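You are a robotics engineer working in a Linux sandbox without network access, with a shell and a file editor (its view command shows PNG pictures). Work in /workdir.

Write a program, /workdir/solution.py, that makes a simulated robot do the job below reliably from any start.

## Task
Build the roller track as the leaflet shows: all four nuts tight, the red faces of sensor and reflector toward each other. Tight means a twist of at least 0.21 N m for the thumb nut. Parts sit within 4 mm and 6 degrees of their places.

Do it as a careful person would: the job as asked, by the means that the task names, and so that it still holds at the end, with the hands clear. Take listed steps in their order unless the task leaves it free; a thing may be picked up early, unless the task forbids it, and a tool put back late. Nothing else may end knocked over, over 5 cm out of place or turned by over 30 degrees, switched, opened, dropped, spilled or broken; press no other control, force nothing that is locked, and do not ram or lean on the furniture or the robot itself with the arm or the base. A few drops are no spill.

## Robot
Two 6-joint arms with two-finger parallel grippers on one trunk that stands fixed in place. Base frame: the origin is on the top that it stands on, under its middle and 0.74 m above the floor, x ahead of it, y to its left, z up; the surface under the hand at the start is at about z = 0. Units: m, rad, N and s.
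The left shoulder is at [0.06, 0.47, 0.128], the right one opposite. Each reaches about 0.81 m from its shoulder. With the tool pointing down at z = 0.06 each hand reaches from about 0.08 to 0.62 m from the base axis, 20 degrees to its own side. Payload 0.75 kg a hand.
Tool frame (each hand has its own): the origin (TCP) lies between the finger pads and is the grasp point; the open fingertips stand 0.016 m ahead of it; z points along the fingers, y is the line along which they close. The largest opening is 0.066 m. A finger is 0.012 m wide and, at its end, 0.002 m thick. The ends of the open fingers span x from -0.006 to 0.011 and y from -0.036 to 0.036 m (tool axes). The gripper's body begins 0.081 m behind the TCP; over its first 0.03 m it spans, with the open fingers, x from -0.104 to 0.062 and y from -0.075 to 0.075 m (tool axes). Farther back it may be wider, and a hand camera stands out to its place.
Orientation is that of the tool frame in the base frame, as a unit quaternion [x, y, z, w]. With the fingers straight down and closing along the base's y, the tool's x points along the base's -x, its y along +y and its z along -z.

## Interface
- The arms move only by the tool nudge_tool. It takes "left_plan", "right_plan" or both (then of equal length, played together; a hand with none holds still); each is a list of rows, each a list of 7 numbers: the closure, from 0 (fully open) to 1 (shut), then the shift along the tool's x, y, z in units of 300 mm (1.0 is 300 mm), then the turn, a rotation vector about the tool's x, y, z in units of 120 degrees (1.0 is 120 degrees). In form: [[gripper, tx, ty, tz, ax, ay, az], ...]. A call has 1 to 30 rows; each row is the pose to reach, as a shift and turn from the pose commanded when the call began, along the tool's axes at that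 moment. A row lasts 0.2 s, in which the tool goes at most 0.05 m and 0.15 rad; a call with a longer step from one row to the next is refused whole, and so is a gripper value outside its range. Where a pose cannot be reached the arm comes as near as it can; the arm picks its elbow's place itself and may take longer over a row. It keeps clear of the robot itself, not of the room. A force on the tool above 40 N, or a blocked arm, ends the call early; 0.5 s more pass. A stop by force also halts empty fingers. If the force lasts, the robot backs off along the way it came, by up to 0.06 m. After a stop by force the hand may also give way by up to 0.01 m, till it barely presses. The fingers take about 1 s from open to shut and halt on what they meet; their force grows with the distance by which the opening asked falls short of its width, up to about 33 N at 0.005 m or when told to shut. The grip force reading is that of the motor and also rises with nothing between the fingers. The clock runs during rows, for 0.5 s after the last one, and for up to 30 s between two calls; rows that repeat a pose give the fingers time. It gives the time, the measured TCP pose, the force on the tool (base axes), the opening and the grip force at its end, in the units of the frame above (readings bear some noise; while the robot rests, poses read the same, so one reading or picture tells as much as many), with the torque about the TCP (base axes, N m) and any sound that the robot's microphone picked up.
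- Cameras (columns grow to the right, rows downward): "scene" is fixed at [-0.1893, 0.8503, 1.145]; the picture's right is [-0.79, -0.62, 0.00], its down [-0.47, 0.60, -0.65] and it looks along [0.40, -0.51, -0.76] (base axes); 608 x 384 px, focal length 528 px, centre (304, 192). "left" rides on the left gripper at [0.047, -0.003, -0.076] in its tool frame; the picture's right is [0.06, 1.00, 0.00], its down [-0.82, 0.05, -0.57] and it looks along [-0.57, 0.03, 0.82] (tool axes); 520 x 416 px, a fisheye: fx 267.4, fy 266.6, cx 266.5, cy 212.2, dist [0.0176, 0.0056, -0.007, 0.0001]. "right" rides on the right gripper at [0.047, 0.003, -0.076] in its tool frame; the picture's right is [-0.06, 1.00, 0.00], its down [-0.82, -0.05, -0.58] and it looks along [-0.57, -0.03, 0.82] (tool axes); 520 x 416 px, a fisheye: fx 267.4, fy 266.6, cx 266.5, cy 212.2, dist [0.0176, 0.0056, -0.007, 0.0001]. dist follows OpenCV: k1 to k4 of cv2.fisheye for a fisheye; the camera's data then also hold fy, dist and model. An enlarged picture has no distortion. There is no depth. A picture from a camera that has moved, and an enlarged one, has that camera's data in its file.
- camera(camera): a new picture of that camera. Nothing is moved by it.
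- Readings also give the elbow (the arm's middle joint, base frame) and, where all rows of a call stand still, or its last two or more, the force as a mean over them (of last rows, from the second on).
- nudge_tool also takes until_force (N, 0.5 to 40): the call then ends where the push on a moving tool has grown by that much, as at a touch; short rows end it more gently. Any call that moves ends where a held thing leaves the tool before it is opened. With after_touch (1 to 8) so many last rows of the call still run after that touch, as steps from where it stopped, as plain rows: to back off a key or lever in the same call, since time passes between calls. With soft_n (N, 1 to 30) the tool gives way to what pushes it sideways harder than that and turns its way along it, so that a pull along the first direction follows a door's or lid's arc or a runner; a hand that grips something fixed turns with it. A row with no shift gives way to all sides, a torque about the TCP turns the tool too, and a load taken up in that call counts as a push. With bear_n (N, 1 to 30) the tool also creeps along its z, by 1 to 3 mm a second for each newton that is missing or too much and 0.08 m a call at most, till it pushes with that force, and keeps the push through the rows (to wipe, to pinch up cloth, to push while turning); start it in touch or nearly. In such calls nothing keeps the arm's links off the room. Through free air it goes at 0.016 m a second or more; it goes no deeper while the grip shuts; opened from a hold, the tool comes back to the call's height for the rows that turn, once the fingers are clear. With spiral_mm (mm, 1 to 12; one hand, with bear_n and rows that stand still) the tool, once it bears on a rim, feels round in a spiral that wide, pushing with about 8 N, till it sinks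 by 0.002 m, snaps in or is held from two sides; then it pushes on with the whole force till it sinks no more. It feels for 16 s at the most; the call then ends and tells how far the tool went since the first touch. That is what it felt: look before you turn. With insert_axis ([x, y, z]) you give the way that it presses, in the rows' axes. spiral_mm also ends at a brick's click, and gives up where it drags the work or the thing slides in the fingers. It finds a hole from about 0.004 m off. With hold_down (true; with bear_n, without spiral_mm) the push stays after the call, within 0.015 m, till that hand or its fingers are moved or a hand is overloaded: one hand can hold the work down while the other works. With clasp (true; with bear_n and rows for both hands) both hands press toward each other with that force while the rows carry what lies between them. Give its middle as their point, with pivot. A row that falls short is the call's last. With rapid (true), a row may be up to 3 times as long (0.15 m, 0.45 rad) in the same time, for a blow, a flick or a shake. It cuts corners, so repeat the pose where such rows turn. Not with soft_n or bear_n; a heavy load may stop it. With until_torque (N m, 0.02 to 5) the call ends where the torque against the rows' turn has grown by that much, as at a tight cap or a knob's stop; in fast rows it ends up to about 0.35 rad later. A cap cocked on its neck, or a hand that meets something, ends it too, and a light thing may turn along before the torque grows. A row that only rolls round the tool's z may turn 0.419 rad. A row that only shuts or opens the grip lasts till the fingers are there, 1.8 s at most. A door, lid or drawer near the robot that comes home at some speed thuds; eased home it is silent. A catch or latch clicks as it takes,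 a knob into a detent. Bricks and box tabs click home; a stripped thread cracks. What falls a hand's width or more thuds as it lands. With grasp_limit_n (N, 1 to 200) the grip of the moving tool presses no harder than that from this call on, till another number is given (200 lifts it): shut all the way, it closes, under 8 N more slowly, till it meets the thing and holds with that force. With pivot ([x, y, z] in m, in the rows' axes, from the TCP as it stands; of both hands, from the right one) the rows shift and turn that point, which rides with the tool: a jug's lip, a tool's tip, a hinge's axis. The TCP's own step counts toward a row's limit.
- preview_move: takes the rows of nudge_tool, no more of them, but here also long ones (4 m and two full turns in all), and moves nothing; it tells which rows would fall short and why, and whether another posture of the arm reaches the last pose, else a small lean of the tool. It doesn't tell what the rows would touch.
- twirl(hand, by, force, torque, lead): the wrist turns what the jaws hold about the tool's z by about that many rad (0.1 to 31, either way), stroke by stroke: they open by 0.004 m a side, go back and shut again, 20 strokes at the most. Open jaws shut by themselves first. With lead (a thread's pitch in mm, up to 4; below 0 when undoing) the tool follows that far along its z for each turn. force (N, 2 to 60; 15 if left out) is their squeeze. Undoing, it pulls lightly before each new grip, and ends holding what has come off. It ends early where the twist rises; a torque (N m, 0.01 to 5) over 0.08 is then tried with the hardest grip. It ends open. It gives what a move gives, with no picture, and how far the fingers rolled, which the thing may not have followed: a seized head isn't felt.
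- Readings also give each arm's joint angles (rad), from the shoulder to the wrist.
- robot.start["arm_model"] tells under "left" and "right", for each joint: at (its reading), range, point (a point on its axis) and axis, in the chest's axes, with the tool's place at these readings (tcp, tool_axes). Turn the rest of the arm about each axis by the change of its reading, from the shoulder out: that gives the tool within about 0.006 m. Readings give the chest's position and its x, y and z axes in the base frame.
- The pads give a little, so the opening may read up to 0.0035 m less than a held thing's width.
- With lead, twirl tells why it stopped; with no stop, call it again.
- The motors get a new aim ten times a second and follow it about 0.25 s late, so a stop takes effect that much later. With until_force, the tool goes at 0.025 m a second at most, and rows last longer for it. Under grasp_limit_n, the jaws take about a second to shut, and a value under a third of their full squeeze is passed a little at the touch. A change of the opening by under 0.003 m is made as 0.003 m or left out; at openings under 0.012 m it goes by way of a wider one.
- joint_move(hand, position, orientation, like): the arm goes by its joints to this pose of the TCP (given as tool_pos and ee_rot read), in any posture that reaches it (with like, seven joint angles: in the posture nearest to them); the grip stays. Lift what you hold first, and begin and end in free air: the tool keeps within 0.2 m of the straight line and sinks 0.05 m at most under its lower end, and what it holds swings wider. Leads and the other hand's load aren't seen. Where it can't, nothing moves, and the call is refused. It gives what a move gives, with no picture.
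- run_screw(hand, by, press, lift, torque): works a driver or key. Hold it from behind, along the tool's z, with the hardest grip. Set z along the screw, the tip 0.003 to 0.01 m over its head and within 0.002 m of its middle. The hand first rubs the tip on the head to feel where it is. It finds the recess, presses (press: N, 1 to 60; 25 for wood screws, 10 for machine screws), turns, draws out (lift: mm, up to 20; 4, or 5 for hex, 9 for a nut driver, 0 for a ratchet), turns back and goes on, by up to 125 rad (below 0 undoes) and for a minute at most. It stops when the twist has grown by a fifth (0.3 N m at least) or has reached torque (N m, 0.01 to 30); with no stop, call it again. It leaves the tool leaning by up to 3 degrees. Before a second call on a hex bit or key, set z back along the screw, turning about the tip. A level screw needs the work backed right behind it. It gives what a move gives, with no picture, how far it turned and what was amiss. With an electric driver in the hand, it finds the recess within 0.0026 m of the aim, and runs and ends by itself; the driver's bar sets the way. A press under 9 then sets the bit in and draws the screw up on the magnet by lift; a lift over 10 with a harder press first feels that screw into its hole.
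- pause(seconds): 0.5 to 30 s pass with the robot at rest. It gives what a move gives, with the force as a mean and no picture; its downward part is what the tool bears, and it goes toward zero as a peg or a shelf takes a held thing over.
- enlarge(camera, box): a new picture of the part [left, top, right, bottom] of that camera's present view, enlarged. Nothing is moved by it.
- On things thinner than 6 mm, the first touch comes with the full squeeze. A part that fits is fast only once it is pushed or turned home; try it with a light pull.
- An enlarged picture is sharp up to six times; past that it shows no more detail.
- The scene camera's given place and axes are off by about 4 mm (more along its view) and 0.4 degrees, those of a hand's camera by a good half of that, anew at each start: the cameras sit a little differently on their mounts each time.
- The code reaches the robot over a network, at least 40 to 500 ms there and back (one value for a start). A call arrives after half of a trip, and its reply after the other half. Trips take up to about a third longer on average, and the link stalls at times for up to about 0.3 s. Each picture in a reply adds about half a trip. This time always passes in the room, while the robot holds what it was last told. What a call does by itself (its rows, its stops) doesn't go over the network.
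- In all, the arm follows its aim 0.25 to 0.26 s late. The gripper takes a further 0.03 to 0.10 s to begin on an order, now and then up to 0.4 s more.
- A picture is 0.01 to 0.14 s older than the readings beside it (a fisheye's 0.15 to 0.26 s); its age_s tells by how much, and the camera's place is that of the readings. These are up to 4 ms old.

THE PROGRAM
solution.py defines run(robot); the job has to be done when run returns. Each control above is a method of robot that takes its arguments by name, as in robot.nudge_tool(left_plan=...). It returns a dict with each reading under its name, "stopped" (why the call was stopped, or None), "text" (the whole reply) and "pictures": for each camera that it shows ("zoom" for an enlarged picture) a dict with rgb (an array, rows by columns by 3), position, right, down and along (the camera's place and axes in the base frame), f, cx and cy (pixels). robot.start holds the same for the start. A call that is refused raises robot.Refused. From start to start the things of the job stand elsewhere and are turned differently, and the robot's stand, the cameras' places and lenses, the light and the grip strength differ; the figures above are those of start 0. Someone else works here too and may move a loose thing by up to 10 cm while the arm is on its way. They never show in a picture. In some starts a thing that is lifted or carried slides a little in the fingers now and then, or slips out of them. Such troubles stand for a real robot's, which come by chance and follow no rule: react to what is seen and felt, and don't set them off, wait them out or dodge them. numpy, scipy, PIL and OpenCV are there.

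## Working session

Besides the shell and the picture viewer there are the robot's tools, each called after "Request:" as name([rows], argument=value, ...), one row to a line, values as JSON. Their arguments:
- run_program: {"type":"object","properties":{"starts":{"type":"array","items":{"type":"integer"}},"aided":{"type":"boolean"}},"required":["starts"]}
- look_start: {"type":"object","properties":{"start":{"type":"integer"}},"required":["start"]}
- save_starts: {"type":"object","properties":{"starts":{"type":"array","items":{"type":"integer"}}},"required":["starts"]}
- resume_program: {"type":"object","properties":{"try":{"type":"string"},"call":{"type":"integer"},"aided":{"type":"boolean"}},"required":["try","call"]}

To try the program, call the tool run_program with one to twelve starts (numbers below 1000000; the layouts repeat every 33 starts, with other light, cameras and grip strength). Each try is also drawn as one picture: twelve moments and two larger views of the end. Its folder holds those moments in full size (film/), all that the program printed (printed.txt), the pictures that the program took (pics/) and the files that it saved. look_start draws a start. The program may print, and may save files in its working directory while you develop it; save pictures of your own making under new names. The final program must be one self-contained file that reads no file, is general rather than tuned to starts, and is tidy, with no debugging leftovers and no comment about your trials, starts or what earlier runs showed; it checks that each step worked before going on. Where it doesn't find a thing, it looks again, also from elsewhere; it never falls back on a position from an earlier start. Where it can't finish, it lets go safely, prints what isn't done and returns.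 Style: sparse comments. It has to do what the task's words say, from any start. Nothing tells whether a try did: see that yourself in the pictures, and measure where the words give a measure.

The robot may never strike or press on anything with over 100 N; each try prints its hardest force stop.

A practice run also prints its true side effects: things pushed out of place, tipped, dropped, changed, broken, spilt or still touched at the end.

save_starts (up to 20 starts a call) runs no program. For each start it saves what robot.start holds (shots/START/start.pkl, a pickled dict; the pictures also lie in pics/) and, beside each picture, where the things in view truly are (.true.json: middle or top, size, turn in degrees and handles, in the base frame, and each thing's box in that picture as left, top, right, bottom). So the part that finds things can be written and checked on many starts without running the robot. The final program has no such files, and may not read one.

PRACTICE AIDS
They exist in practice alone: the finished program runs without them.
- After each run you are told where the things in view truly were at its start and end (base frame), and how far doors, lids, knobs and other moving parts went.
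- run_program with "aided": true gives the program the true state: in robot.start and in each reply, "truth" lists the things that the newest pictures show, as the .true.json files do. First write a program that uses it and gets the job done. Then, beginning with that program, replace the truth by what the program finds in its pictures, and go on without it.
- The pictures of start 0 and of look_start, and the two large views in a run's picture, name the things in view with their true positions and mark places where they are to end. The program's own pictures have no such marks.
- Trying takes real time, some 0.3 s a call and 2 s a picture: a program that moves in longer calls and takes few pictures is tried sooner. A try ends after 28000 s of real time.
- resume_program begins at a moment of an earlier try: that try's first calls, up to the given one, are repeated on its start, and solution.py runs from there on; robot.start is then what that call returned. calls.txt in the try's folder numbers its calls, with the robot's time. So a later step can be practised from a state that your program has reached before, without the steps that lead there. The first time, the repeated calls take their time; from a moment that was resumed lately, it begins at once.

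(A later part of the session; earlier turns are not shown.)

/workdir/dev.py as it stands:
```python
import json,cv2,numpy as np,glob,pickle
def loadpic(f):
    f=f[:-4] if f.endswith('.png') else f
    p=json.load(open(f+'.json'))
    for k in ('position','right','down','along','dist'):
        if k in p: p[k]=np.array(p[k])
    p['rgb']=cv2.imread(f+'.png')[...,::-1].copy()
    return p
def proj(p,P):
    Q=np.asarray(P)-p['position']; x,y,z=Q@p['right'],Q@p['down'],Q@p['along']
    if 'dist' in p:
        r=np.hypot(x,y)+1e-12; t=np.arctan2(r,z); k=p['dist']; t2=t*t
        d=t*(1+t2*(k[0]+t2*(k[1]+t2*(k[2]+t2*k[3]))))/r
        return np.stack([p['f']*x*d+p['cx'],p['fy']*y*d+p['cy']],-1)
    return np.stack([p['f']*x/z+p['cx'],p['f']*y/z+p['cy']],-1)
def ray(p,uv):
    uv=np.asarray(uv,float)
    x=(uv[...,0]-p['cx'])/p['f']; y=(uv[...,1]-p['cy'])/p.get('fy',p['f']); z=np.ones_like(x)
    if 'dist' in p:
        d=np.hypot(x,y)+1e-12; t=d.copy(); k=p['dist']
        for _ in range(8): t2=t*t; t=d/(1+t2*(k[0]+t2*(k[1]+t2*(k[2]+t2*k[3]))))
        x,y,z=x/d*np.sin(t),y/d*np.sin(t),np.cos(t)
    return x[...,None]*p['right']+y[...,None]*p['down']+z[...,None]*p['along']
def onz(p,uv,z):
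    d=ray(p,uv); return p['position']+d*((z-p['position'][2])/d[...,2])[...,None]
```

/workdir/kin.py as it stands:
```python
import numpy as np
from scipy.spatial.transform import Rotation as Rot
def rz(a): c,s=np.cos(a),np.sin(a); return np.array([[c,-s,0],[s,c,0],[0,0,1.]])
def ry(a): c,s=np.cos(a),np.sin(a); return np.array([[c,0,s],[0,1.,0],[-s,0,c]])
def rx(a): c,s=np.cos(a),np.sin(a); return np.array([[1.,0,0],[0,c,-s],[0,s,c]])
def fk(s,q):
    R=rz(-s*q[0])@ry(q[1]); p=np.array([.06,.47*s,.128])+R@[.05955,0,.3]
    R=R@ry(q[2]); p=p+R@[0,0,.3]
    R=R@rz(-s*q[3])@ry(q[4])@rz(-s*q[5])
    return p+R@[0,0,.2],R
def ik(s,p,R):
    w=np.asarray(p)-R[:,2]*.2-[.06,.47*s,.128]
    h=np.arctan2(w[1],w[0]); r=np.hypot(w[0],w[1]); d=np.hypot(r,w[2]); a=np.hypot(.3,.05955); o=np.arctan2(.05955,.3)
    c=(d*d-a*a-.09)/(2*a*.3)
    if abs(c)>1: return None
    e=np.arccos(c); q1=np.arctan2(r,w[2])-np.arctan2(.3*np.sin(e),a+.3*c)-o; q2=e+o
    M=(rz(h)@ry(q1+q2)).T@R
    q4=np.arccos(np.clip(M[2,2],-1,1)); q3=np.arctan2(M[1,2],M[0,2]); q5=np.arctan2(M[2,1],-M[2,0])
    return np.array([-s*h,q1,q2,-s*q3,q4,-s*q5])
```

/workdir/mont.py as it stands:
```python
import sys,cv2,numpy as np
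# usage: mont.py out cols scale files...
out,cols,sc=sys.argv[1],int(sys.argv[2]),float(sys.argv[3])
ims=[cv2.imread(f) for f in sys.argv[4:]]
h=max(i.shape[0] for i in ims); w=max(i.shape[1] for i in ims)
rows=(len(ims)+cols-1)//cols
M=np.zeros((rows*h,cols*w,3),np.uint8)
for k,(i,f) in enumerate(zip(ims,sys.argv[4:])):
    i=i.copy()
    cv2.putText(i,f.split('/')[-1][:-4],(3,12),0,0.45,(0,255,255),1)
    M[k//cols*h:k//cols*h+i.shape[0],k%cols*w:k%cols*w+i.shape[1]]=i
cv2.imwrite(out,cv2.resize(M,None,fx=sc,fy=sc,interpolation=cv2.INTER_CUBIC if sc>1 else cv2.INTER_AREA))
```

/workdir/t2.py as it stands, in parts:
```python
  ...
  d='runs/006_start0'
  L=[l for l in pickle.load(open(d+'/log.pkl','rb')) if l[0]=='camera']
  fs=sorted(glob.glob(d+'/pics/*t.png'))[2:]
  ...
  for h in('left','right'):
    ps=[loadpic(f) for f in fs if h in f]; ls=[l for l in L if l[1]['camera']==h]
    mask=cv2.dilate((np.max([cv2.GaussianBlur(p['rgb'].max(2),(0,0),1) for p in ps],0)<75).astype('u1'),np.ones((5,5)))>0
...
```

```bash
cd /workdir; sed -i "s/if l\[0\]=='camera'\]/if l[0]=='pause']/; s/ls=\[l for l in L if l\[1\]\['camera'\]==h\]/ls=L[:16] if h=='left' else L[16:]/" t2.py; python3 t2.py >/dev/null; python3 t3.py
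```

```text
[ 46.98  -2.89 -74.5 ] [0.23 0.24 0.13] [-28.06 -26.5   83.61]
[ 47.04   3.17 -75.77] [0.31 0.22 0.18] [-26.79 -28.51  90.23]
off [1.16 3.1  1.31 0.44 0.14 0.1 ] [24.19 16.76 10.13]
[[  5.94  -3.41  -2.08 -62.65  -3.15 -14.27]
 [-14.22 -13.25  12.78  60.   -68.47 -22.78]]
off+mount [0.77 1.43 1.12 0.3  0.13 0.11] [22.64 21.26  7.75]
[[  3.16  -4.65   5.96 -61.97  -6.4  -10.78   5.54   1.93  -2.43   1.31  -5.74   7.54]
 [ -4.32   2.3   -8.4   56.34 -57.91  -7.74   0.85  -0.25  -0.29  -5.76  -7.25  -2.49]]
+grav [0.76 1.43 1.1  0.29 0.14 0.12] [22.88 21.26  7.71]
[[  2.7   -4.28  11.83 -61.79  -6.87 -11.78   5.53   2.    -2.8    1.04  -5.73   6.98  -0.45 -57.38  -9.35]
 [ -4.79   2.73  -8.97  56.38 -57.71  -7.99   0.86  -0.26  -0.33  -5.71  -7.27  -2.66  -0.58  -0.28   2.21]]
[[ -1.35  -0.93   0.6    0.34  -0.19   0.01   0.92   0.59   0.95  -0.01   1.76  -0.81  -9.5   13.6   -4.  ]
 [  0.55   0.57   0.3   -0.09   0.02   0.07   1.27   0.28   1.27  -0.08   1.56   0.87   5.2  -16.     4.7 ]
 [  0.47  -0.69  -0.37  -0.02   0.16   0.03   1.08   0.36   1.21   0.02   1.55   1.03  -6.7   11.4   -3.6 ]
 [ -0.82  -1.96   0.05   0.3   -0.25   0.25   0.54   0.09   1.64   0.32   1.22  -1.64   9.5   -6.     2.2 ]
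 [  0.66  -1.08  -1.88   0.23  -0.03   0.08   1.21   0.11   1.43   0.01   1.38   1.4   -3.2    7.7   -3.8 ]
 [ -0.3    2.01   0.51  -0.44  -0.21   0.18   0.93  -0.28   1.87   0.22   1.33  -0.02   4.7   -7.5    4.5 ]
 [  0.01   1.43   1.33  -0.3   -0.14   0.1    1.18   0.15   1.42   0.06   1.41   0.97  -4.3   10.9   -6.4 ]
 [  2.35  -1.74  -1.56   0.35   0.17   0.21   1.12   0.37   0.96   0.25   1.71   1.45  -7.5   14.2   -9.  ]
 [ -1.01   1.05   0.53  -0.16   0.1   -0.24   1.23   0.39   1.25  -0.36   1.55   0.02   0.7   -0.3    4.6 ]
 [  0.55  -3.68   1.17   0.6    0.05   0.02   0.77   0.43   0.89   0.18   1.88  -1.07 -11.7   11.9  -10.1 ]
 [ -0.07   3.67   3.95  -0.83   0.15  -0.17   1.32  -0.09   1.67  -0.27   1.53   0.12   3.2  -10.4    4.3 ]
 [  0.46  -0.65  -1.6    0.23   0.2    0.03   1.31   0.23   1.41  -0.13   1.46   1.16  -2.    11.4   -2.6 ]
 [  0.16   0.13  -0.54  -0.07   0.01  -0.28   0.95  -0.28   2.02  -0.27   0.89  -0.7    4.7   -7.8    3.3 ]
 [  0.49  -0.15  -1.53   0.22   0.24  -0.09   1.4    0.5    0.99  -0.19   1.75   1.31  -2.2   13.4   -4.5 ]
 [  0.21   1.17   0.23  -0.13   0.    -0.09   1.02   0.45   0.96  -0.06   1.8   -0.59   3.9   -6.7   -1.2 ]
 [ -1.21   0.84   1.73  -0.4    0.09  -0.03   1.21  -0.13   1.91  -0.13   1.11   0.4    4.7  -10.6    2.4 ]
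 [  0.1    1.67  -0.04  -0.16  -0.01  -0.01   0.87   0.18   1.36  -0.08   1.66  -0.75  -7.6   -8.3   -4.3 ]
 [ -0.12   0.5    0.15  -0.15   0.01  -0.01   1.02   0.24   1.37  -0.13   1.55  -0.35   0.5    1.7   -6.  ]
 [  1.27  -2.68  -0.41   0.55   0.08  -0.04   0.83   0.23   1.27  -0.06   1.57  -1.34   2.4    3.2   -2.3 ]
 [ -1.11  -0.42   0.16   0.03  -0.25  -0.07   1.03   0.23   1.54   0.23   1.22   0.28   4.2    5.2    2.7 ]
 [ -0.37   1.17   0.57  -0.26  -0.01   0.02   1.16   0.35   1.09  -0.24   1.86  -0.69  -5.4  -13.9   -7.7 ]
 [ -1.1   -1.37  -0.07   0.22  -0.32  -0.13   0.88   0.19   1.42   0.3    1.5    1.3    9.2   12.6    4.  ]
 [ -0.04   0.07  -0.23   0.07  -0.06   0.     0.87   0.49   0.87   0.11   1.85  -0.12  -9.   -11.6   -6.3 ]
 [ -0.17   1.12   0.62  -0.27   0.04  -0.08   1.21   0.11   1.6   -0.1    1.35   0.1    5.3   13.5    2.8 ]
 [ -0.25   0.12   1.2    0.01  -0.15   0.01   0.95   0.2    1.3    0.05   1.76  -0.    -7.4  -10.3   -6.9 ]
 [ -0.32   0.15   0.16   0.02   0.     0.04   1.14   0.36   0.93  -0.19   2.04  -0.26  -7.4  -14.6   -9.7 ]
 [ -0.01   0.1   -0.36  -0.06   0.02  -0.09   1.2    0.12   1.63  -0.01   1.26   1.31   5.    13.4    1.9 ]
 [ -0.41   0.89   0.3   -0.14   0.02   0.13   1.2    0.63   0.79  -0.07   1.96   1.42  -7.7  -18.6   -6.7 ]
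 [  0.5   -0.3   -0.3   -0.14   0.19   0.1    1.22   0.25   1.53  -0.33   1.41  -0.22   7.1   13.5    1.3 ]
 [  0.78  -0.87  -0.85   0.18   0.1    0.07   1.07   0.42   1.2    0.03   1.57   1.14  -7.6  -12.6   -4.2 ]
 [  0.1   -0.15  -0.15  -0.03   0.01   0.03   1.05   0.32   1.4    0.08   1.49   0.29   7.9   14.4    0.9 ]]
+scale [0.73 1.41 1.09 0.28 0.12 0.13] [22.8  21.3   8.09]
[[  0.51  -5.73   1.9  -62.02  -0.62  -9.82   4.59   2.04  -0.58   1.52  -5.92   8.46  10.84   6.53   7.63   2.32   9.66   1.72]
 [ -6.03   2.3   -8.82  56.68 -56.34  -8.32   0.56  -0.24  -0.1   -5.92  -8.52  -2.81   5.32  -3.15  -1.7   11.93  -2.11   0.29]]
+base [0.66 1.26 1.08 0.27 0.13 0.05] [14.13 13.71  3.62]
[[  4.01   2.48  -3.98 -66.26   5.63 -12.85   5.41   1.91  -5.43   0.64  -3.37   6.18  -6.69  -9.19  -7.53 -11.97  -1.3   -4.01]
 [ -2.54  16.82 -10.37  57.02 -53.4   -4.33   0.85  -0.2   -1.48  -6.19  -6.2   -2.47  -7.43  -4.52  -3.27  15.08 -10.14  -2.54]]
all [0.65 1.25 1.04 0.25 0.13 0.05] [13.44 14.42  3.73]
[[  3.3   -6.63   0.65 -65.96   7.05 -12.1    5.51   1.75  -6.05   0.79  -2.99   7.08 -13.4   38.05  -1.27   4.87  35.55  -8.31  -0.84  -1.71   0.45  -5.84 -10.74
   -9.57 -13.05  -2.39  -3.3 ]
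 [ -3.11   9.98  -8.73  58.42 -50.09  -4.96   0.93  -0.22  -2.39  -6.45  -7.05  -2.34   8.37  -8.9   -3.56   3.27 -25.57  -5.31   5.43  -5.76   0.83  -7.6   -3.68
   -5.32  10.47  -9.09  -3.11]]
```

```bash
cd /workdir
sed -i 's/R@\[0,0,.2\]/R@[0,0,.1998]/; s/R\[:,2\]\*.2-/R[:,2]*.1998-/' kin.py
cat kin.py > solution.py; cat >> solution.py <<'E'
import pickle
def run(robot):
    rng=np.random.default_rng(1); D=ry(np.pi); out=[]; cur={}
    H=(('left',1),('right',-1))
    def go(qs,n):
        k={}
        for h,s in H:
            p0,R0=fk(s,cur[h]); rows=[]
            for i in range(1,n+1):
                p,R=fk(s,cur[h]+(qs[h]-cur[h])*i/n)
                rows.append([0,*(R0.T@(p-p0)/.3),*(Rot.from_matrix(R0.T@R).as_rotvec()/2.0943951)])
            k[h+'_plan']=rows; cur[h]=qs[h]
        return robot.nudge_tool(**k)
    for h,s in H:
        p=np.array([.35,.42*s,.25]); robot.joint_move(hand=h,position=list(p),orientation=[0,1,0,0]); cur[h]=ik(s,p,D)
    for r,z,t in ((.2,.2,0),(.3,.2,0),(.4,.2,0),(.5,.18,0),(.54,.17,0),(.58,.2,.4),(.5,.2,.5),(.35,.3,0),(.35,.18,-.4),(.4,.3,.6)):
        q={h:ik(s,[.06+r,.45*s,z],ry(np.pi-t)) for h,s in H}
        go(q,12)
        for d,n in((-1,2),(1,3),(-1,3),(1,12),(-1,12)):
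            a=go({h:q[h]+d*.03*np.array([1,1,1,1,1,1]) for h in q},n)
            b=robot.pause(seconds=1.)
            for h,s in H: out.append((s,r,z,t,d,n,cur[h],*[(np.array(x[h+'_tool_pos']),x[h+'_ee_rot'],np.delete(x[h+'_joint angles'],2)) for x in (a,b)]))
    pickle.dump(out,open('log.pkl','wb'))
E
python3 - <<'E'
from dev import *
for s in (12,19):
    print([t for c in('scene','left','right') for t in json.load(open(f'shots/{s}/pics/000_{c}.true.json'))['things'] if t['name']=='leaflet'][:1])
ims=[]
for s in range(32):
    d=pickle.load(open(f'shots/{s}/start.pkl','rb'))['pictures']['right']['rgb']
    ims.append(d[200:400,130:400,::-1][::-1,::-1])
cv2.imwrite('v/a.png',np.vstack([np.hstack(ims[k:k+8]) for k in range(0,32,8)]))
E
```

```text
[{'name': 'leaflet', 'centre': [0.608, -0.071, 0.133], 'size': [0.42, 0.193, 0.265], 'yaw': -91.0, 'tilt': 0, 'foot_top_z': [0.0, 0.265], 'box': [200, 23, 353, 199]}]
[{'name': 'leaflet', 'centre': [0.611, -0.087, 0.133], 'size': [0.42, 0.193, 0.265], 'yaw': -88.0, 'tilt': 0, 'foot_top_z': [0.0, 0.265], 'box': [217, 63, 319, 195]}]
```

Request:
run_program(starts=[2,5])

```text
start 2: the program ran to its end; ended at 209 s after 112 calls; force stops 0; side effects: none; picture: runs/007_start2/film.png
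truly, at the start (base frame, m): slotted rail middle [0.387, 0.307, 0.02], turned 1.0 degrees; guide strip middle [0.359, 0.39, 0.008], turned 1.0 degrees; slotted rail middle [0.418, 0.349, 0.02], turned 0.0 degrees; guide strip middle [0.347, 0.446, 0.008], turned -5.0 degrees; plain roller middle [0.371, 0.037, 0.026], turned -48.0 degrees; plain roller middle [0.297, -0.393, 0.024], turned -98.0 degrees; plain roller middle [0.237, -0.118, 0.025], turned -69.0 degrees; brake roller middle [0.316, -0.251, 0.024], turned -98.0 degrees; plain roller middle [0.31, -0.298, 0.024], turned -98.0 degrees; light sensor middle [0.324, 0.509, 0.038], turned 146.0 degrees; reflector middle [0.619, 0.411, 0.038], turned 106.0 degrees; end stop middle [0.376, 0.562, 0.031], turned 92.0 degrees; thumb nut middle [0.526, -0.409, 0.009], turned -160.0 degrees; thumb nut middle [0.609, -0.251, 0.009], turned -8.0 degrees; thumb nut middle [0.475, -0.22, 0.009], turned -11.0 degrees; thumb nut middle [0.552, -0.311, 0.009], turned 107.0 degrees
truly, at the end (base frame, m): slotted rail middle [0.387, 0.307, 0.02], turned 1.0 degrees; guide strip middle [0.359, 0.39, 0.008], turned 1.0 degrees; slotted rail middle [0.418, 0.349, 0.02], turned 0.0 degrees; guide strip middle [0.347, 0.446, 0.008], turned -5.0 degrees; plain roller middle [0.371, 0.037, 0.026], turned -48.0 degrees; plain roller middle [0.297, -0.393, 0.024], turned -98.0 degrees; plain roller middle [0.237, -0.118, 0.025], turned -69.0 degrees; brake roller middle [0.316, -0.251, 0.024], turned -98.0 degrees; plain roller middle [0.31, -0.298, 0.024], turned -98.0 degrees; light sensor middle [0.324, 0.509, 0.038], turned 146.0 degrees; reflector middle [0.619, 0.411, 0.038], turned 106.0 degrees; end stop middle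 [0.376, 0.562, 0.031], turned 92.0 degrees; thumb nut middle [0.526, -0.409, 0.009], turned -160.0 degrees; thumb nut middle [0.609, -0.251, 0.009], turned -8.0 degrees; thumb nut middle [0.475, -0.22, 0.009], turned -11.0 degrees; thumb nut middle [0.552, -0.311, 0.009], turned 107.0 degrees

start 5: the program ran to its end; ended at 209 s after 112 calls; force stops 0; side effects: none; picture: runs/007_start5/film.png
truly, at the start (base frame, m): slotted rail middle [0.357, 0.042, 0.02], turned 4.0 degrees; guide strip middle [0.36, 0.179, 0.008], turned -178.0 degrees; slotted rail middle [0.393, 0.102, 0.02], turned -2.0 degrees; guide strip middle [0.197, 0.273, 0.008], turned -11.0 degrees; plain roller middle [0.308, -0.558, 0.024], turned -97.0 degrees; plain roller middle [0.309, -0.712, 0.014], turned 66.0 degrees; plain roller middle [0.275, -0.128, 0.026], turned 123.0 degrees; brake roller middle [0.319, -0.463, 0.024], turned -97.0 degrees; plain roller middle [0.367, -0.266, 0.026], turned 103.0 degrees; light sensor middle [0.38, 0.271, 0.038], turned -107.0 degrees; reflector middle [0.657, 0.197, 0.038], turned 87.0 degrees; end stop middle [0.479, 0.275, 0.031], turned 141.0 degrees; thumb nut middle [0.524, -0.469, 0.009], turned -173.0 degrees; thumb nut middle [0.485, -0.615, 0.009], turned 125.0 degrees; thumb nut middle [0.585, -0.474, 0.009], turned 60.0 degrees; thumb nut middle [0.65, -0.555, 0.009], turned 57.0 degrees
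truly, at the end (base frame, m): slotted rail middle [0.357, 0.042, 0.02], turned 4.0 degrees; guide strip middle [0.36, 0.179, 0.008], turned -178.0 degrees; slotted rail middle [0.393, 0.102, 0.02], turned -2.0 degrees; guide strip middle [0.197, 0.273, 0.008], turned -11.0 degrees; plain roller middle [0.308, -0.558, 0.024], turned -97.0 degrees; plain roller middle [0.309, -0.712, 0.014], turned 66.0 degrees; plain roller middle [0.275, -0.128, 0.026], turned 123.0 degrees; brake roller middle [0.319, -0.463, 0.024], turned -97.0 degrees; plain roller middle [0.367, -0.266, 0.026], turned 103.0 degrees; light sensor middle [0.38, 0.271, 0.038], turned -107.0 degrees; reflector middle [0.657, 0.197, 0.038], turned 87.0 degrees; end stop middle [0.479, 0.275, 0.031], turned 141.0 degrees; thumb nut middle [0.524, -0.469, 0.009], turned -173.0 degrees; thumb nut middle [0.485, -0.615, 0.009], turned 125.0 degrees; thumb nut middle [0.585, -0.474, 0.009], turned 60.0 degrees; thumb nut middle [0.65, -0.555, 0.009], turned 57.0 degrees
```

```bash
cd /workdir; ls runs | tail -2; python3 - <<E
import pickle,glob,numpy as np
from kin import *
np.set_printoptions(suppress=True,linewidth=170,precision=0)
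for f in sorted(glob.glob('runs/*/log.pkl'))[-2:]:
  L=pickle.load(open(f,'rb'))
  for s in (1,-1):
    A=[l for l in L if l[0]==s]
    for k in range(0,50,5 if s==1 else 15):
        g=np.array([l[6]-l[7][2] for l in A[k:k+5]])*1000; g2=np.array([l[6]-l[8][2] for l in A[k:k+5]])*1000
        print(s,A[k][1:4],'mid',(g[1]+g[2])/2,'band',(g[1]-g[2])/2,'slow',(g[3]-g[4])/2,'later',(g2[3]-g2[4])/2)
E
```

```text
007_start2
007_start5
1 (0.2, 0.2, 0) mid [-3. -2. -9.  2. -1. -1.] band [2. 6. 7. 4. 5. 1.] slow [3. 6. 6. 3. 3. 2.] later [ 2.  4.  6.  3.  2. -1.]
1 (0.3, 0.2, 0) mid [ -1. -11.  -8.   2.  -1.  -1.] band [4. 9. 8. 2. 5. 6.] slow [ 4. 11.  5.  2.  5.  5.] later [ 4. 10.  3.  2.  5.  5.]
1 (0.4, 0.2, 0) mid [ -0. -15.  -9.   2.  -1.  -0.] band [ 1. 13.  8.  4.  4.  1.] slow [ 4. 14.  5.  2.  3.  2.] later [ 4. 13.  4.  2.  3.  2.]
1 (0.5, 0.18, 0) mid [ -1. -19. -12.  -0.   2.   1.] band [-1. 14.  8.  6.  4.  4.] slow [ 3. 17.  2.  1.  5.  4.] later [ 3. 16.  1.  1.  5.  4.]
1 (0.54, 0.17, 0) mid [  1. -22.  -6.   2.   0.   1.] band [ 0. 16.  7.  4.  4.  3.] slow [ 3. 13.  2.  3.  2.  0.] later [ 3. 13.  2.  3.  1.  0.]
1 (0.58, 0.2, 0.4) mid [ -1. -23.  -3.   1.  -3.   1.] band [ 1. 18. -0.  3.  8.  6.] slow [ 3. 16.  2.  2.  3.  2.] later [ 3. 15.  2.  2.  3.  2.]
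1 (0.5, 0.2, 0.5) mid [ -0. -16.  -8.   1.  -4.   1.] band [-1. 13.  5.  8.  6. -1.] slow [ 2. 12.  6.  4.  3.  0.] later [ 1.  9.  6.  2. -1.  0.]
1 (0.35, 0.3, 0) mid [  1. -11.  -9.  -1.  -1.   3.] band [ 4. 10.  5.  3.  5.  4.] slow [3. 9. 7. 3. 4. 3.] later [3. 9. 5. 2. 3. 2.]
1 (0.35, 0.18, -0.4) mid [  1. -18.  -2.   1.  -2.   2.] band [ 3. 13.  6.  2.  5.  3.] slow [ 4. 13.  4.  2.  5.  2.] later [ 4. 11.  4.  1.  3.  1.]
1 (0.4, 0.3, 0.6) mid [  1.  -8. -12.  -1.  -0.   2.] band [1. 9. 7. 5. 4. 1.] slow [ 4. 12.  3.  1.  8.  3.] later [ 4. 11.  1. -0.  8.  3.]
-1 (0.2, 0.2, 0) mid [-3. -7. -6.  1. -3. -2.] band [2. 8. 6. 3. 6. 3.] slow [ 2.  9.  6.  3.  7. -3.] later [ 1.  9.  4.  3.  6. -3.]
-1 (0.5, 0.18, 0) mid [ -0. -23.  -5.   1.  -3.   2.] band [ 2. 15.  6.  1.  5.  2.] slow [ 3. 18.  1.  2.  7.  3.] later [ 3. 18. -1.  2.  7.  3.]
-1 (0.5, 0.2, 0.5) mid [  2. -19. -10.  -4.   1.   6.] band [ 2. 12.  8.  1.  5.  3.] slow [ 4. 14.  6. -2.  4.  5.] later [ 3. 13.  5. -1.  4.  3.]
-1 (0.4, 0.3, 0.6) mid [  2. -13.  -8.  -1.  -2.   2.] band [ 2. 12.  7.  3.  6.  2.] slow [ 2. 12.  5.  3.  4.  1.] later [ 2. 10.  4.  3.  3.  1.]
1 (0.2, 0.2, 0) mid [ -1.  -4. -10.  -2.  -1.   1.] band [1. 5. 6. 0. 4. 2.] slow [5. 8. 6. 0. 3. 5.] later [3. 7. 6. 0. 1. 4.]
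1 (0.3, 0.2, 0) mid [  1. -12.  -7.   0.  -1.   1.] band [ 2.  6. 10.  6.  3.  4.] slow [3. 8. 7. 4. 7. 4.] later [3. 7. 7. 3. 4. 4.]
1 (0.4, 0.2, 0) mid [ -3. -14. -16.   2.   4.   0.] band [ 0. 16.  6.  2.  4.  4.] slow [ 2. 14.  5.  4.  4.  4.] later [ 2. 14.  5.  4.  4.  4.]
1 (0.5, 0.18, 0) mid [  1. -13. -20.  -1.   2.   1.] band [ 1. 13. 10.  3.  1.  3.] slow [ 3. 18.  0.  3.  7.  0.] later [ 3. 17.  0.  3.  6.  1.]
1 (0.54, 0.17, 0) mid [ -0. -16. -27.   1.   8.   1.] band [ 1. 18. -1.  3.  3.  5.] slow [ 2. 16.  6.  3.  2.  2.] later [ 2. 15.  4.  3.  2.  2.]
1 (0.58, 0.2, 0.4) mid [  1. -18. -25.  -1.  11.   1.] band [ 1. 17. 11.  1. -1.  6.] slow [ 2. 15.  1.  3.  6.  1.] later [ 1. 15. -0.  3.  6.  1.]
1 (0.5, 0.2, 0.5) mid [  1. -16. -10.  -0.  -3.   2.] band [ 3. 13.  3.  1.  9.  4.] slow [ 1. 12.  7.  6.  5. -1.] later [ 1. 12.  5.  5.  4. -1.]
1 (0.35, 0.3, 0) mid [  0. -11.  -9.  -4.  -0.   1.] band [ 1. 16.  3.  3.  4. -1.] slow [3. 9. 9. 3. 1. 4.] later [3. 7. 9. 1. 1. 4.]
1 (0.35, 0.18, -0.4) mid [ -1. -15. -11.   1.   5.  -1.] band [-1. 14.  9.  3.  3. -0.] slow [ 2. 11.  9.  4.  2.  3.] later [ 2. 11.  8.  4.  1.  3.]
1 (0.4, 0.3, 0.6) mid [ -1.  -3. -18.   0.  -2.   2.] band [3. 5. 8. 2. 9. 5.] slow [4. 9. 5. 1. 8. 2.] later [2. 8. 4. 1. 8. 1.]
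-1 (0.2, 0.2, 0) mid [ -3.  -6. -12.   1.   2.  -1.] band [-1.  7.  6.  3.  6.  1.] slow [1. 6. 4. 2. 8. 5.] later [1. 6. 3. 2. 7. 5.]
-1 (0.5, 0.18, 0) mid [ -2. -19. -14.  -0.   5.  -0.] band [-3. 21. -4.  4. 11. -0.] slow [ 2. 16.  1.  1.  7.  1.] later [ 2. 16.  0.  1.  7.  1.]
-1 (0.5, 0.2, 0.5) mid [ -0. -22.  -4.   4.  -4.   2.] band [-3. 15. -3.  7. 13. -3.] slow [ 3. 13. 11.  2. -1.  6.] later [ 3. 12. 11.  2. -1.  6.]
-1 (0.4, 0.3, 0.6) mid [ -5. -11.  -8.   6.  -5.  -5.] band [ 7.  8.  9. -2.  5. 14.] slow [ 1. 10.  8.  2.  3.  2.] later [1. 8. 6. 1. 2. 2.]
```

View /workdir/v/a.png

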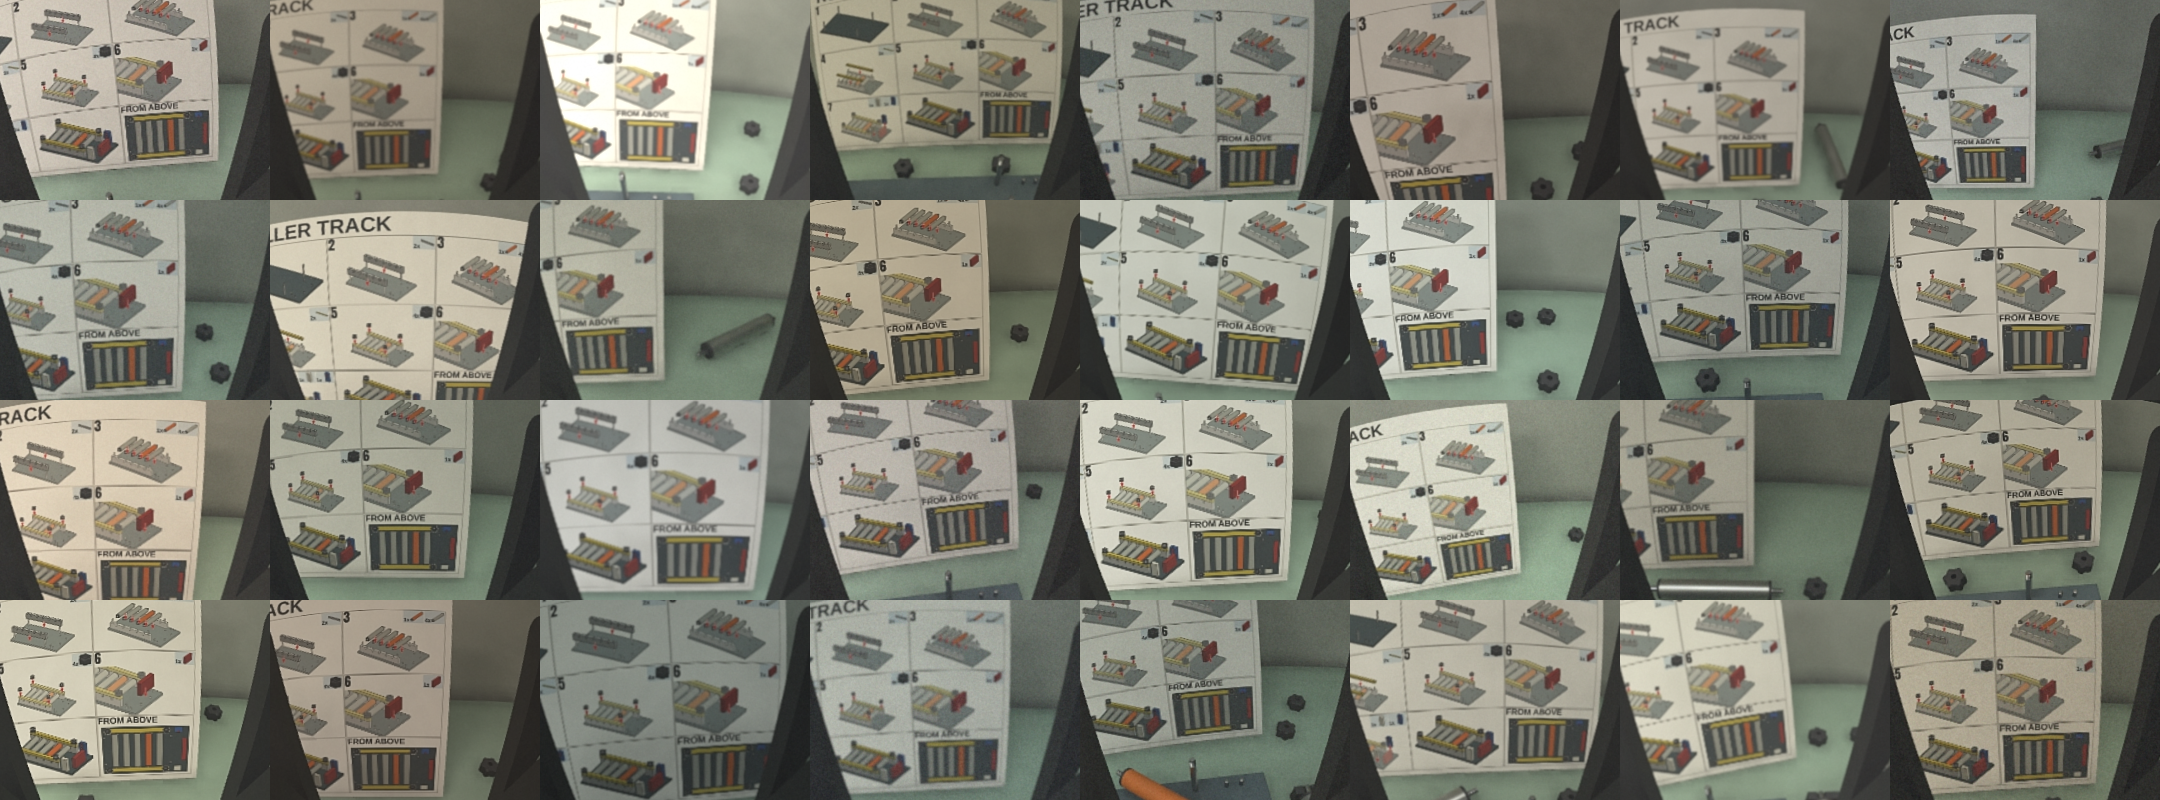

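```bash
cd /workdir
mkdir -p src; cat > src/a_base.py <<'E'
"""Builds the roller track: the arms calibrate themselves on the base plate, find the parts and fit them in order."""
import itertools

import cv2
import numpy as np
from scipy.spatial.transform import Rotation

PI = np.pi
UP = np.array([0.0, 0.0, 1.0])


class Failed(Exception):
    """A step that could not be done."""


# ---------------------------------------------------------------- geometry

def pose(p=(0, 0, 0), R=None):
    T = np.eye(4)
    T[:3, 3] = p
    if R is not None:
        T[:3, :3] = R
    return T


def shift(x=0.0, y=0.0, z=0.0):
    return pose((x, y, z))


def rot_x(a):
    c, s = np.cos(a), np.sin(a)
    return np.array([[1, 0, 0, 0], [0, c, -s, 0], [0, s, c, 0], [0, 0, 0, 1.0]])


def rot_y(a):
    c, s = np.cos(a), np.sin(a)
    return np.array([[c, 0, s, 0], [0, 1, 0, 0], [-s, 0, c, 0], [0, 0, 0, 1.0]])


def rot_z(a):
    c, s = np.cos(a), np.sin(a)
    return np.array([[c, -s, 0, 0], [s, c, 0, 0], [0, 0, 1, 0], [0, 0, 0, 1.0]])


def planar(x, y, z, yaw):
    return shift(x, y, z) @ rot_z(yaw)


def inv(T):
    R = T[:3, :3].T
    return pose(-R @ T[:3, 3], R)


def apply(T, P):
    return np.asarray(P) @ T[:3, :3].T + T[:3, 3]


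def exp6(v):
    return pose(v[:3], cv2.Rodrigues(np.array(v[3:6], float))[0])


def log6(T):
    return np.r_[T[:3, 3], Rotation.from_matrix(T[:3, :3]).as_rotvec()]


def blend(A, B, t):
    return A @ exp6(log6(inv(A) @ B) * t)


def yaw_of(T):
    return np.arctan2(T[1, 0], T[0, 0])


def wrap(a, period=2 * PI):
    return (a + period / 2) % period - period / 2


def norm(v):
    return np.linalg.norm(v, axis=-1)


def unit(v):
    return v / (norm(v)[..., None] + 1e-12)


DOWN = rot_y(PI)

# -------------------------------------------------------------- kinematics

UPPER, CRANK, FORE, HAND = 0.3, 0.05955, 0.3, 0.1998
Q_LOW = np.array([-3.0, -1.7, 0.36, -2.0, 0.15, -2.98])
Q_HIGH = np.array([3.0, 1.2, 2.95, 2.0, 2.14, 2.98])


def shoulder(side):
    return np.array([0.06, 0.47 * side, 0.128])


def forward(side, q):
    T = pose(shoulder(side)) @ rot_z(-side * q[0]) @ rot_y(q[1]) @ shift(CRANK, 0, UPPER) @ rot_y(q[2])
    return T @ shift(z=FORE) @ rot_z(-side * q[3]) @ rot_y(q[4]) @ rot_z(-side * q[5]) @ shift(z=HAND)


def inverse(side, T):
    w = T[:3, 3] - T[:3, 2] * HAND - shoulder(side)
    heading, r = np.arctan2(w[1], w[0]), np.hypot(w[0], w[1])
    upper, crank = np.hypot(UPPER, CRANK), np.arctan2(CRANK, UPPER)
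    c = (w @ w - upper ** 2 - FORE ** 2) / (2 * upper * FORE)
    if abs(c) > 1:
        return None
    bend = np.arccos(c)
    q1 = np.arctan2(r, w[2]) - np.arctan2(FORE * np.sin(bend), upper + FORE * c) - crank
    M = (rot_z(heading) @ rot_y(q1 + bend + crank)).T @ pose(R=T[:3, :3])
    return np.array([-side * heading, q1, bend + crank, -side * np.arctan2(M[1, 2], M[0, 2]),
                     np.arccos(np.clip(M[2, 2], -1, 1)), -side * np.arctan2(M[2, 1], -M[2, 0])])


def jacobian(f, x, step=1e-5):
    y = f(x)
    return np.array([(f(x + step * e) - y) / step for e in np.eye(len(x))]).T


def friction(q):
    """Middle and half width of the band in which a joint's command may lie while the joint rests."""
    lever = CRANK * np.cos(q[1]) + UPPER * np.sin(q[1]) + FORE * np.sin(q[1] + q[2]) + 0.06 * np.sin(q[1] + q[2] + q[4])
    return (np.array([0, 0.002 - 0.04 * lever, -0.009, 0, 0, 0]),
            np.array([0.003, 0.001 + 0.027 * lever, 0.007, 0.0025, 0.004, 0.003]))


class Arm:
    """One arm. Its poses are true poses: the readings corrected by the calibrated joint offsets."""

    def __init__(self, robot, name):
        self.robot, self.name = robot, name
        self.side = 1 if name == "left" else -1
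        self.offsets = np.zeros(6)
        self.mount = np.zeros(6)
        self.closure = 0.0
        self.held = None
        self.read(robot.start)
        self.command = self.q + friction(self.q)[0]

    def read(self, reply):
        self.read_pose = pose(reply[self.name + "_tool_pos"], Rotation.from_quat(reply[self.name + "_ee_rot"]).as_matrix())
        q = np.delete(reply[self.name + "_joint angles"], 2)
        error = lambda x: log6(inv(self.read_pose) @ forward(self.side, x)) * [1, 1, 1, 0.15, 0.15, 0.15]
        J = jacobian(error, q)
        self.q = q - np.linalg.solve(J.T @ J + 0.002 * np.eye(6), J.T @ error(q))
        self.opening = reply[self.name + "_opening"]
        self.force = np.array(reply[self.name + "_contact_force"])

    @property
    def tool(self):
        return forward(self.side, self.q + self.offsets)

    def solve(self, T, margin=0.0):
        q = inverse(self.side, T)
        if q is None:
            return None
        q = q - self.offsets
        return q if np.all(q > Q_LOW + margin) and np.all(q < Q_HIGH - margin) else None

    def send(self, commands, closures=None, **options):
        """Plays joint commands as rows; steps too long for a row are divided."""
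        closures = [self.closure] * len(commands) if closures is None else closures
        rows, last = [], self.command
        for q, closure in zip(commands, closures):
            q = np.clip(q, Q_LOW - 0.05, Q_HIGH + 0.04)
            step = log6(inv(forward(self.side, last)) @ forward(self.side, q))
            n = int(max(norm(step[:3]) / 0.046, norm(step[3:]) / 0.138)) + 1
            rows += [(last + (q - last) * (i + 1) / n, closure) for i in range(n)]
            last = q
        for k in range(0, len(rows), 30):
            start = inv(forward(self.side, self.command))
            plan = [[float(c), *(log6(start @ forward(self.side, q)) / ([0.3] * 3 + [2 * PI / 3] * 3)).tolist()]
                    for q, c in rows[k:k + 30]]
            reply = self.robot.nudge_tool(**{self.name + "_plan": plan}, **options)
            self.command, self.closure = rows[k:k + 30][-1]
            self.read(reply)
            if reply["stopped"]:
                self.command = self.q + friction(self.q)[0]
                return reply["stopped"]
        return None

    def follow(self, path, closure=None, free=True, rest=1):
        """Runs through joint targets, leading each joint by its friction. With free, nothing is expected to be touched."""
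        middle, band = friction(self.q)
        lead = np.clip((self.command - self.q - middle) / band, -1, 1)
        commands, last, before = [], self.q, self.q
        for q in path:
            turned = np.abs(q - last) > 0.0007
            lead = np.where(turned, np.sign(q - last), lead)
            last = np.where(turned, q, last)
            middle, band = friction(q)
            commands.append(last + middle + lead * band)
        commands += commands[-1:] * rest
        stopped = self.send(commands, None if closure is None else [closure] * len(commands))
        if free and not stopped:
            middle, band = friction(self.q)
            moved = np.abs(self.q - before) > 0.002
            slack = np.clip((self.command - self.q - middle) / band, -1, 1)
            self.command = self.q + middle + band * np.where(moved, lead, slack)
        return stopped

    def line(self, T, step=0.03, start=None):
        """Joint targets along the straight way to T, easing in and out."""
        start = self.tool if start is None else start
        way = log6(inv(start) @ T)
        n = int(max(norm(way[:3]) / step, norm(way[3:]) / 0.09) * 1.3) + 1
        path = [inverse(self.side, blend(start, T, ease((i + 1) / n))) for i in range(n)]
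        if any(q is None for q in path):
            raise Failed("a pose is out of the %s arm's reach" % self.name)
        return [q - self.offsets for q in path]

    def sweep(self, q0, q1):
        """Joint targets from q0 to q1, evenly in the joints."""
        poses = [forward(self.side, q0 + (q1 - q0) * t) for t in np.linspace(0, 1, 5)]
        steps = np.array([log6(inv(a) @ b) for a, b in zip(poses, poses[1:])])
        n = int(4 * max(norm(steps[:, :3]).max() / 0.04, norm(steps[:, 3:]).max() / 0.125) * 1.25) + 1
        return [q0 + (q1 - q0) * ease((i + 1) / n) for i in range(n)]

    def settle(self, T, tolerance=0.0006, tries=5):
        """Corrects the pose in free air until the readings agree with T."""
        for _ in range(tries):
            error = log6(inv(T) @ self.tool)
            if norm(error[:3] * [1, 1, 0.5]) < tolerance and norm(error[3:]) < tolerance * 9:
                break
            self.follow(self.line(T)[-1:], rest=2)


def ease(t):
    """Progress that speeds up in the first fifth of the time and slows down in the last."""
    if t < 0.2:
        return t * t / 0.32
    return 1 - (1 - t) ** 2 / 0.32 if t > 0.8 else (t - 0.1) / 0.8

E
cat > exp1.py <<'E'
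import pickle
def run(robot):
    out=[]
    arms=[Arm(robot,'left'),Arm(robot,'right')]
    def go(a,T):
        q=a.solve(T)
        if q is None: print('unreach',a.name,T[:3,3]); return False
        st=a.follow(a.sweep(a.q,q),rest=2)
        if st: print('stopped',st)
        return True
    for a in arms: go(a,shift(.3,.47*a.side,.3)@DOWN)
    for a in arms:
        s=a.side
        for x,y,z,yaw,tilt in ((.2,.47,.3,0,0),(.37,.5,.3,0,0),(.5,.44,.31,0,15),(.40,.22,.29,0,22),(.34,.15,.26,0,0),(.2,.14,.27,0,0),(.31,.1,.2,-90,8),(.27,.06,.14,-45,0),(.36,.09,.14,-130,0),(.29,.05,.15,30,0)):
            T=planar(x,y*s,z,np.radians(yaw)*s)@DOWN@rot_y(-np.radians(tilt))
            if go(a,T):
                e=log6(inv(T)@a.tool)
                p=robot.camera(camera=a.name)['pictures'][a.name]
                out.append((a.name,a.q,a.read_pose,a.opening,p,e))
        errs=[]
        for d in ((0,0,-.02),(.002,0,0),(0,-.003,0),(0,0,.02)):
            T=shift(*d)@T
            a.follow(a.line(T,.01))
            es=[log6(inv(T)@a.tool)]
            for k in range(3):
                a.settle(T,.0005,1); es.append(log6(inv(T)@a.tool))
            errs.append(es)
        out.append(('err',np.array(errs)))
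        go(a,shift(.3,.3*a.side,.25)@DOWN);go(a,shift(.25,.55*a.side,.3)@DOWN)
    pickle.dump(out,open('log.pkl','wb'))
E
cat src/a_base.py exp1.py > solution.py; python3 -c "
import solution as S,numpy as np
q=np.array([.8,.1,1.3,.2,1.5,-1])
for s in(1,-1): print(S.inverse(s,S.forward(s,q)))"
```

```text
[ 0.8  0.1  1.3  0.2  1.5 -1. ]
[ 0.8  0.1  1.3  0.2  1.5 -1. ]
```

Request:
run_program(starts=[3])

```text
start 3: the program ran to its end; ended at 132 s after 75 calls; force stops 0; side effects: none; picture: runs/008_start3/film.png
truly, at the start (base frame, m): slotted rail middle [0.22, -0.011, 0.02], turned 94.0 degrees; guide strip middle [0.38, 0.249, 0.008], turned 0.0 degrees; slotted rail middle [0.38, 0.197, 0.02], turned 0.0 degrees; guide strip middle [0.38, 0.301, 0.008], turned 0.0 degrees; plain roller middle [0.351, -0.343, 0.02], turned -52.0 degrees; plain roller middle [0.299, -0.593, 0.017], turned -32.0 degrees; plain roller middle [0.339, -0.156, 0.026], turned -39.0 degrees; brake roller middle [0.542, -0.522, 0.014], turned -172.0 degrees; plain roller middle [0.333, -0.428, 0.024], turned -90.0 degrees; light sensor middle [0.471, 0.16, 0.038], turned -18.0 degrees; reflector middle [0.37, 0.339, 0.038], turned 178.0 degrees; end stop middle [0.559, 0.429, 0.031], turned 61.0 degrees; thumb nut middle [0.477, -0.027, 0.009], turned 25.0 degrees; thumb nut middle [0.479, -0.331, 0.009], turned -15.0 degrees; thumb nut middle [0.478, -0.19, 0.009], turned 53.0 degrees; thumb nut middle [0.537, -0.334, 0.009], turned -66.0 degrees
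truly, at the end (base frame, m): slotted rail middle [0.22, -0.011, 0.02], turned 94.0 degrees; guide strip middle [0.38, 0.249, 0.008], turned 0.0 degrees; slotted rail middle [0.38, 0.197, 0.02], turned 0.0 degrees; guide strip middle [0.38, 0.301, 0.008], turned 0.0 degrees; plain roller middle [0.351, -0.343, 0.02], turned -52.0 degrees; plain roller middle [0.299, -0.593, 0.017], turned -32.0 degrees; plain roller middle [0.339, -0.156, 0.026], turned -39.0 degrees; brake roller middle [0.542, -0.522, 0.014], turned -172.0 degrees; plain roller middle [0.333, -0.428, 0.024], turned -90.0 degrees; light sensor middle [0.471, 0.16, 0.038], turned -18.0 degrees; reflector middle [0.37, 0.339, 0.038], turned 178.0 degrees; end stop middle [0.559, 0.429, 0.031], turned 61.0 degrees; thumb nut middle [0.477, -0.027, 0.009], turned 25.0 degrees; thumb nut middle [0.479, -0.331, 0.009], turned -15.0 degrees; thumb nut middle [0.478, -0.19, 0.009], turned 53.0 degrees; thumb nut middle [0.537, -0.334, 0.009], turned -66.0 degrees
```

```bash
cd /workdir; d=$(ls -d runs/* | tail -1); echo $d; python3 mont.py v/a.png 5 0.75 $(ls $d/pics/*left.png | tail -n +2) $(ls $d/pics/*right.png | tail -n +2); python3 - <<E
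import pickle,numpy as np
np.set_printoptions(suppress=True,linewidth=170,precision=1)
L=pickle.load(open('$d/log.pkl','rb'))
for l in L:
    if l[0]=='err': print(np.linalg.norm(l[1][...,:3],axis=-1)*1000,np.linalg.norm(l[1][...,3:],axis=-1)*1000)
print(np.array([l[5] for l in L if l[0]!='err'])[::2]*1000)
E
```

```text
runs/008_start3
[[0.3 0.3 0.3 0.3]
 [1.8 3.  2.3 1.6]
 [1.5 2.5 2.8 0.7]
 [1.5 1.8 3.1 2. ]] [[ 2.5  2.5  2.5  2.5]
 [ 6.7  8.7  5.4  7.9]
 [ 4.4 12.7 10.1  4.7]
 [ 6.2  9.1  4.8 11.8]]
[[3.3 2.5 3.1 1.7]
 [3.1 1.1 2.  1.6]
 [2.1 1.2 1.8 2.4]
 [0.6 1.8 2.2 2.5]] [[12.5  6.8  7.7  4. ]
 [11.5  5.4  5.9  5.8]
 [ 7.6  4.8  8.7 13.4]
 [ 3.2  6.1 11.6  7.9]]
[[-1.4  0.3  1.4 -1.8 -6.  -1.9]
 [ 0.8 -1.3  1.2 -1.3  3.3  4.3]
 [-0.9 -1.3 -0.7 -3.9  1.8 -3.9]
 [ 1.6  2.9  2.7 -1.4  5.6 -6.9]
 [ 2.4 -1.2  1.4  1.7  1.  -0.9]
 [ 0.9 -1.1  1.3 -0.1 -1.9 -6. ]
 [ 1.6 -0.4  0.5 -0.2  5.5 -2.1]
 [-1.  -1.   2.6  4.1 -1.7  5.9]
 [ 3.3 -0.9  1.  -2.8  6.8 -1.1]
 [ 3.2  1.1  0.3 -8.2  6.   2.8]]
```

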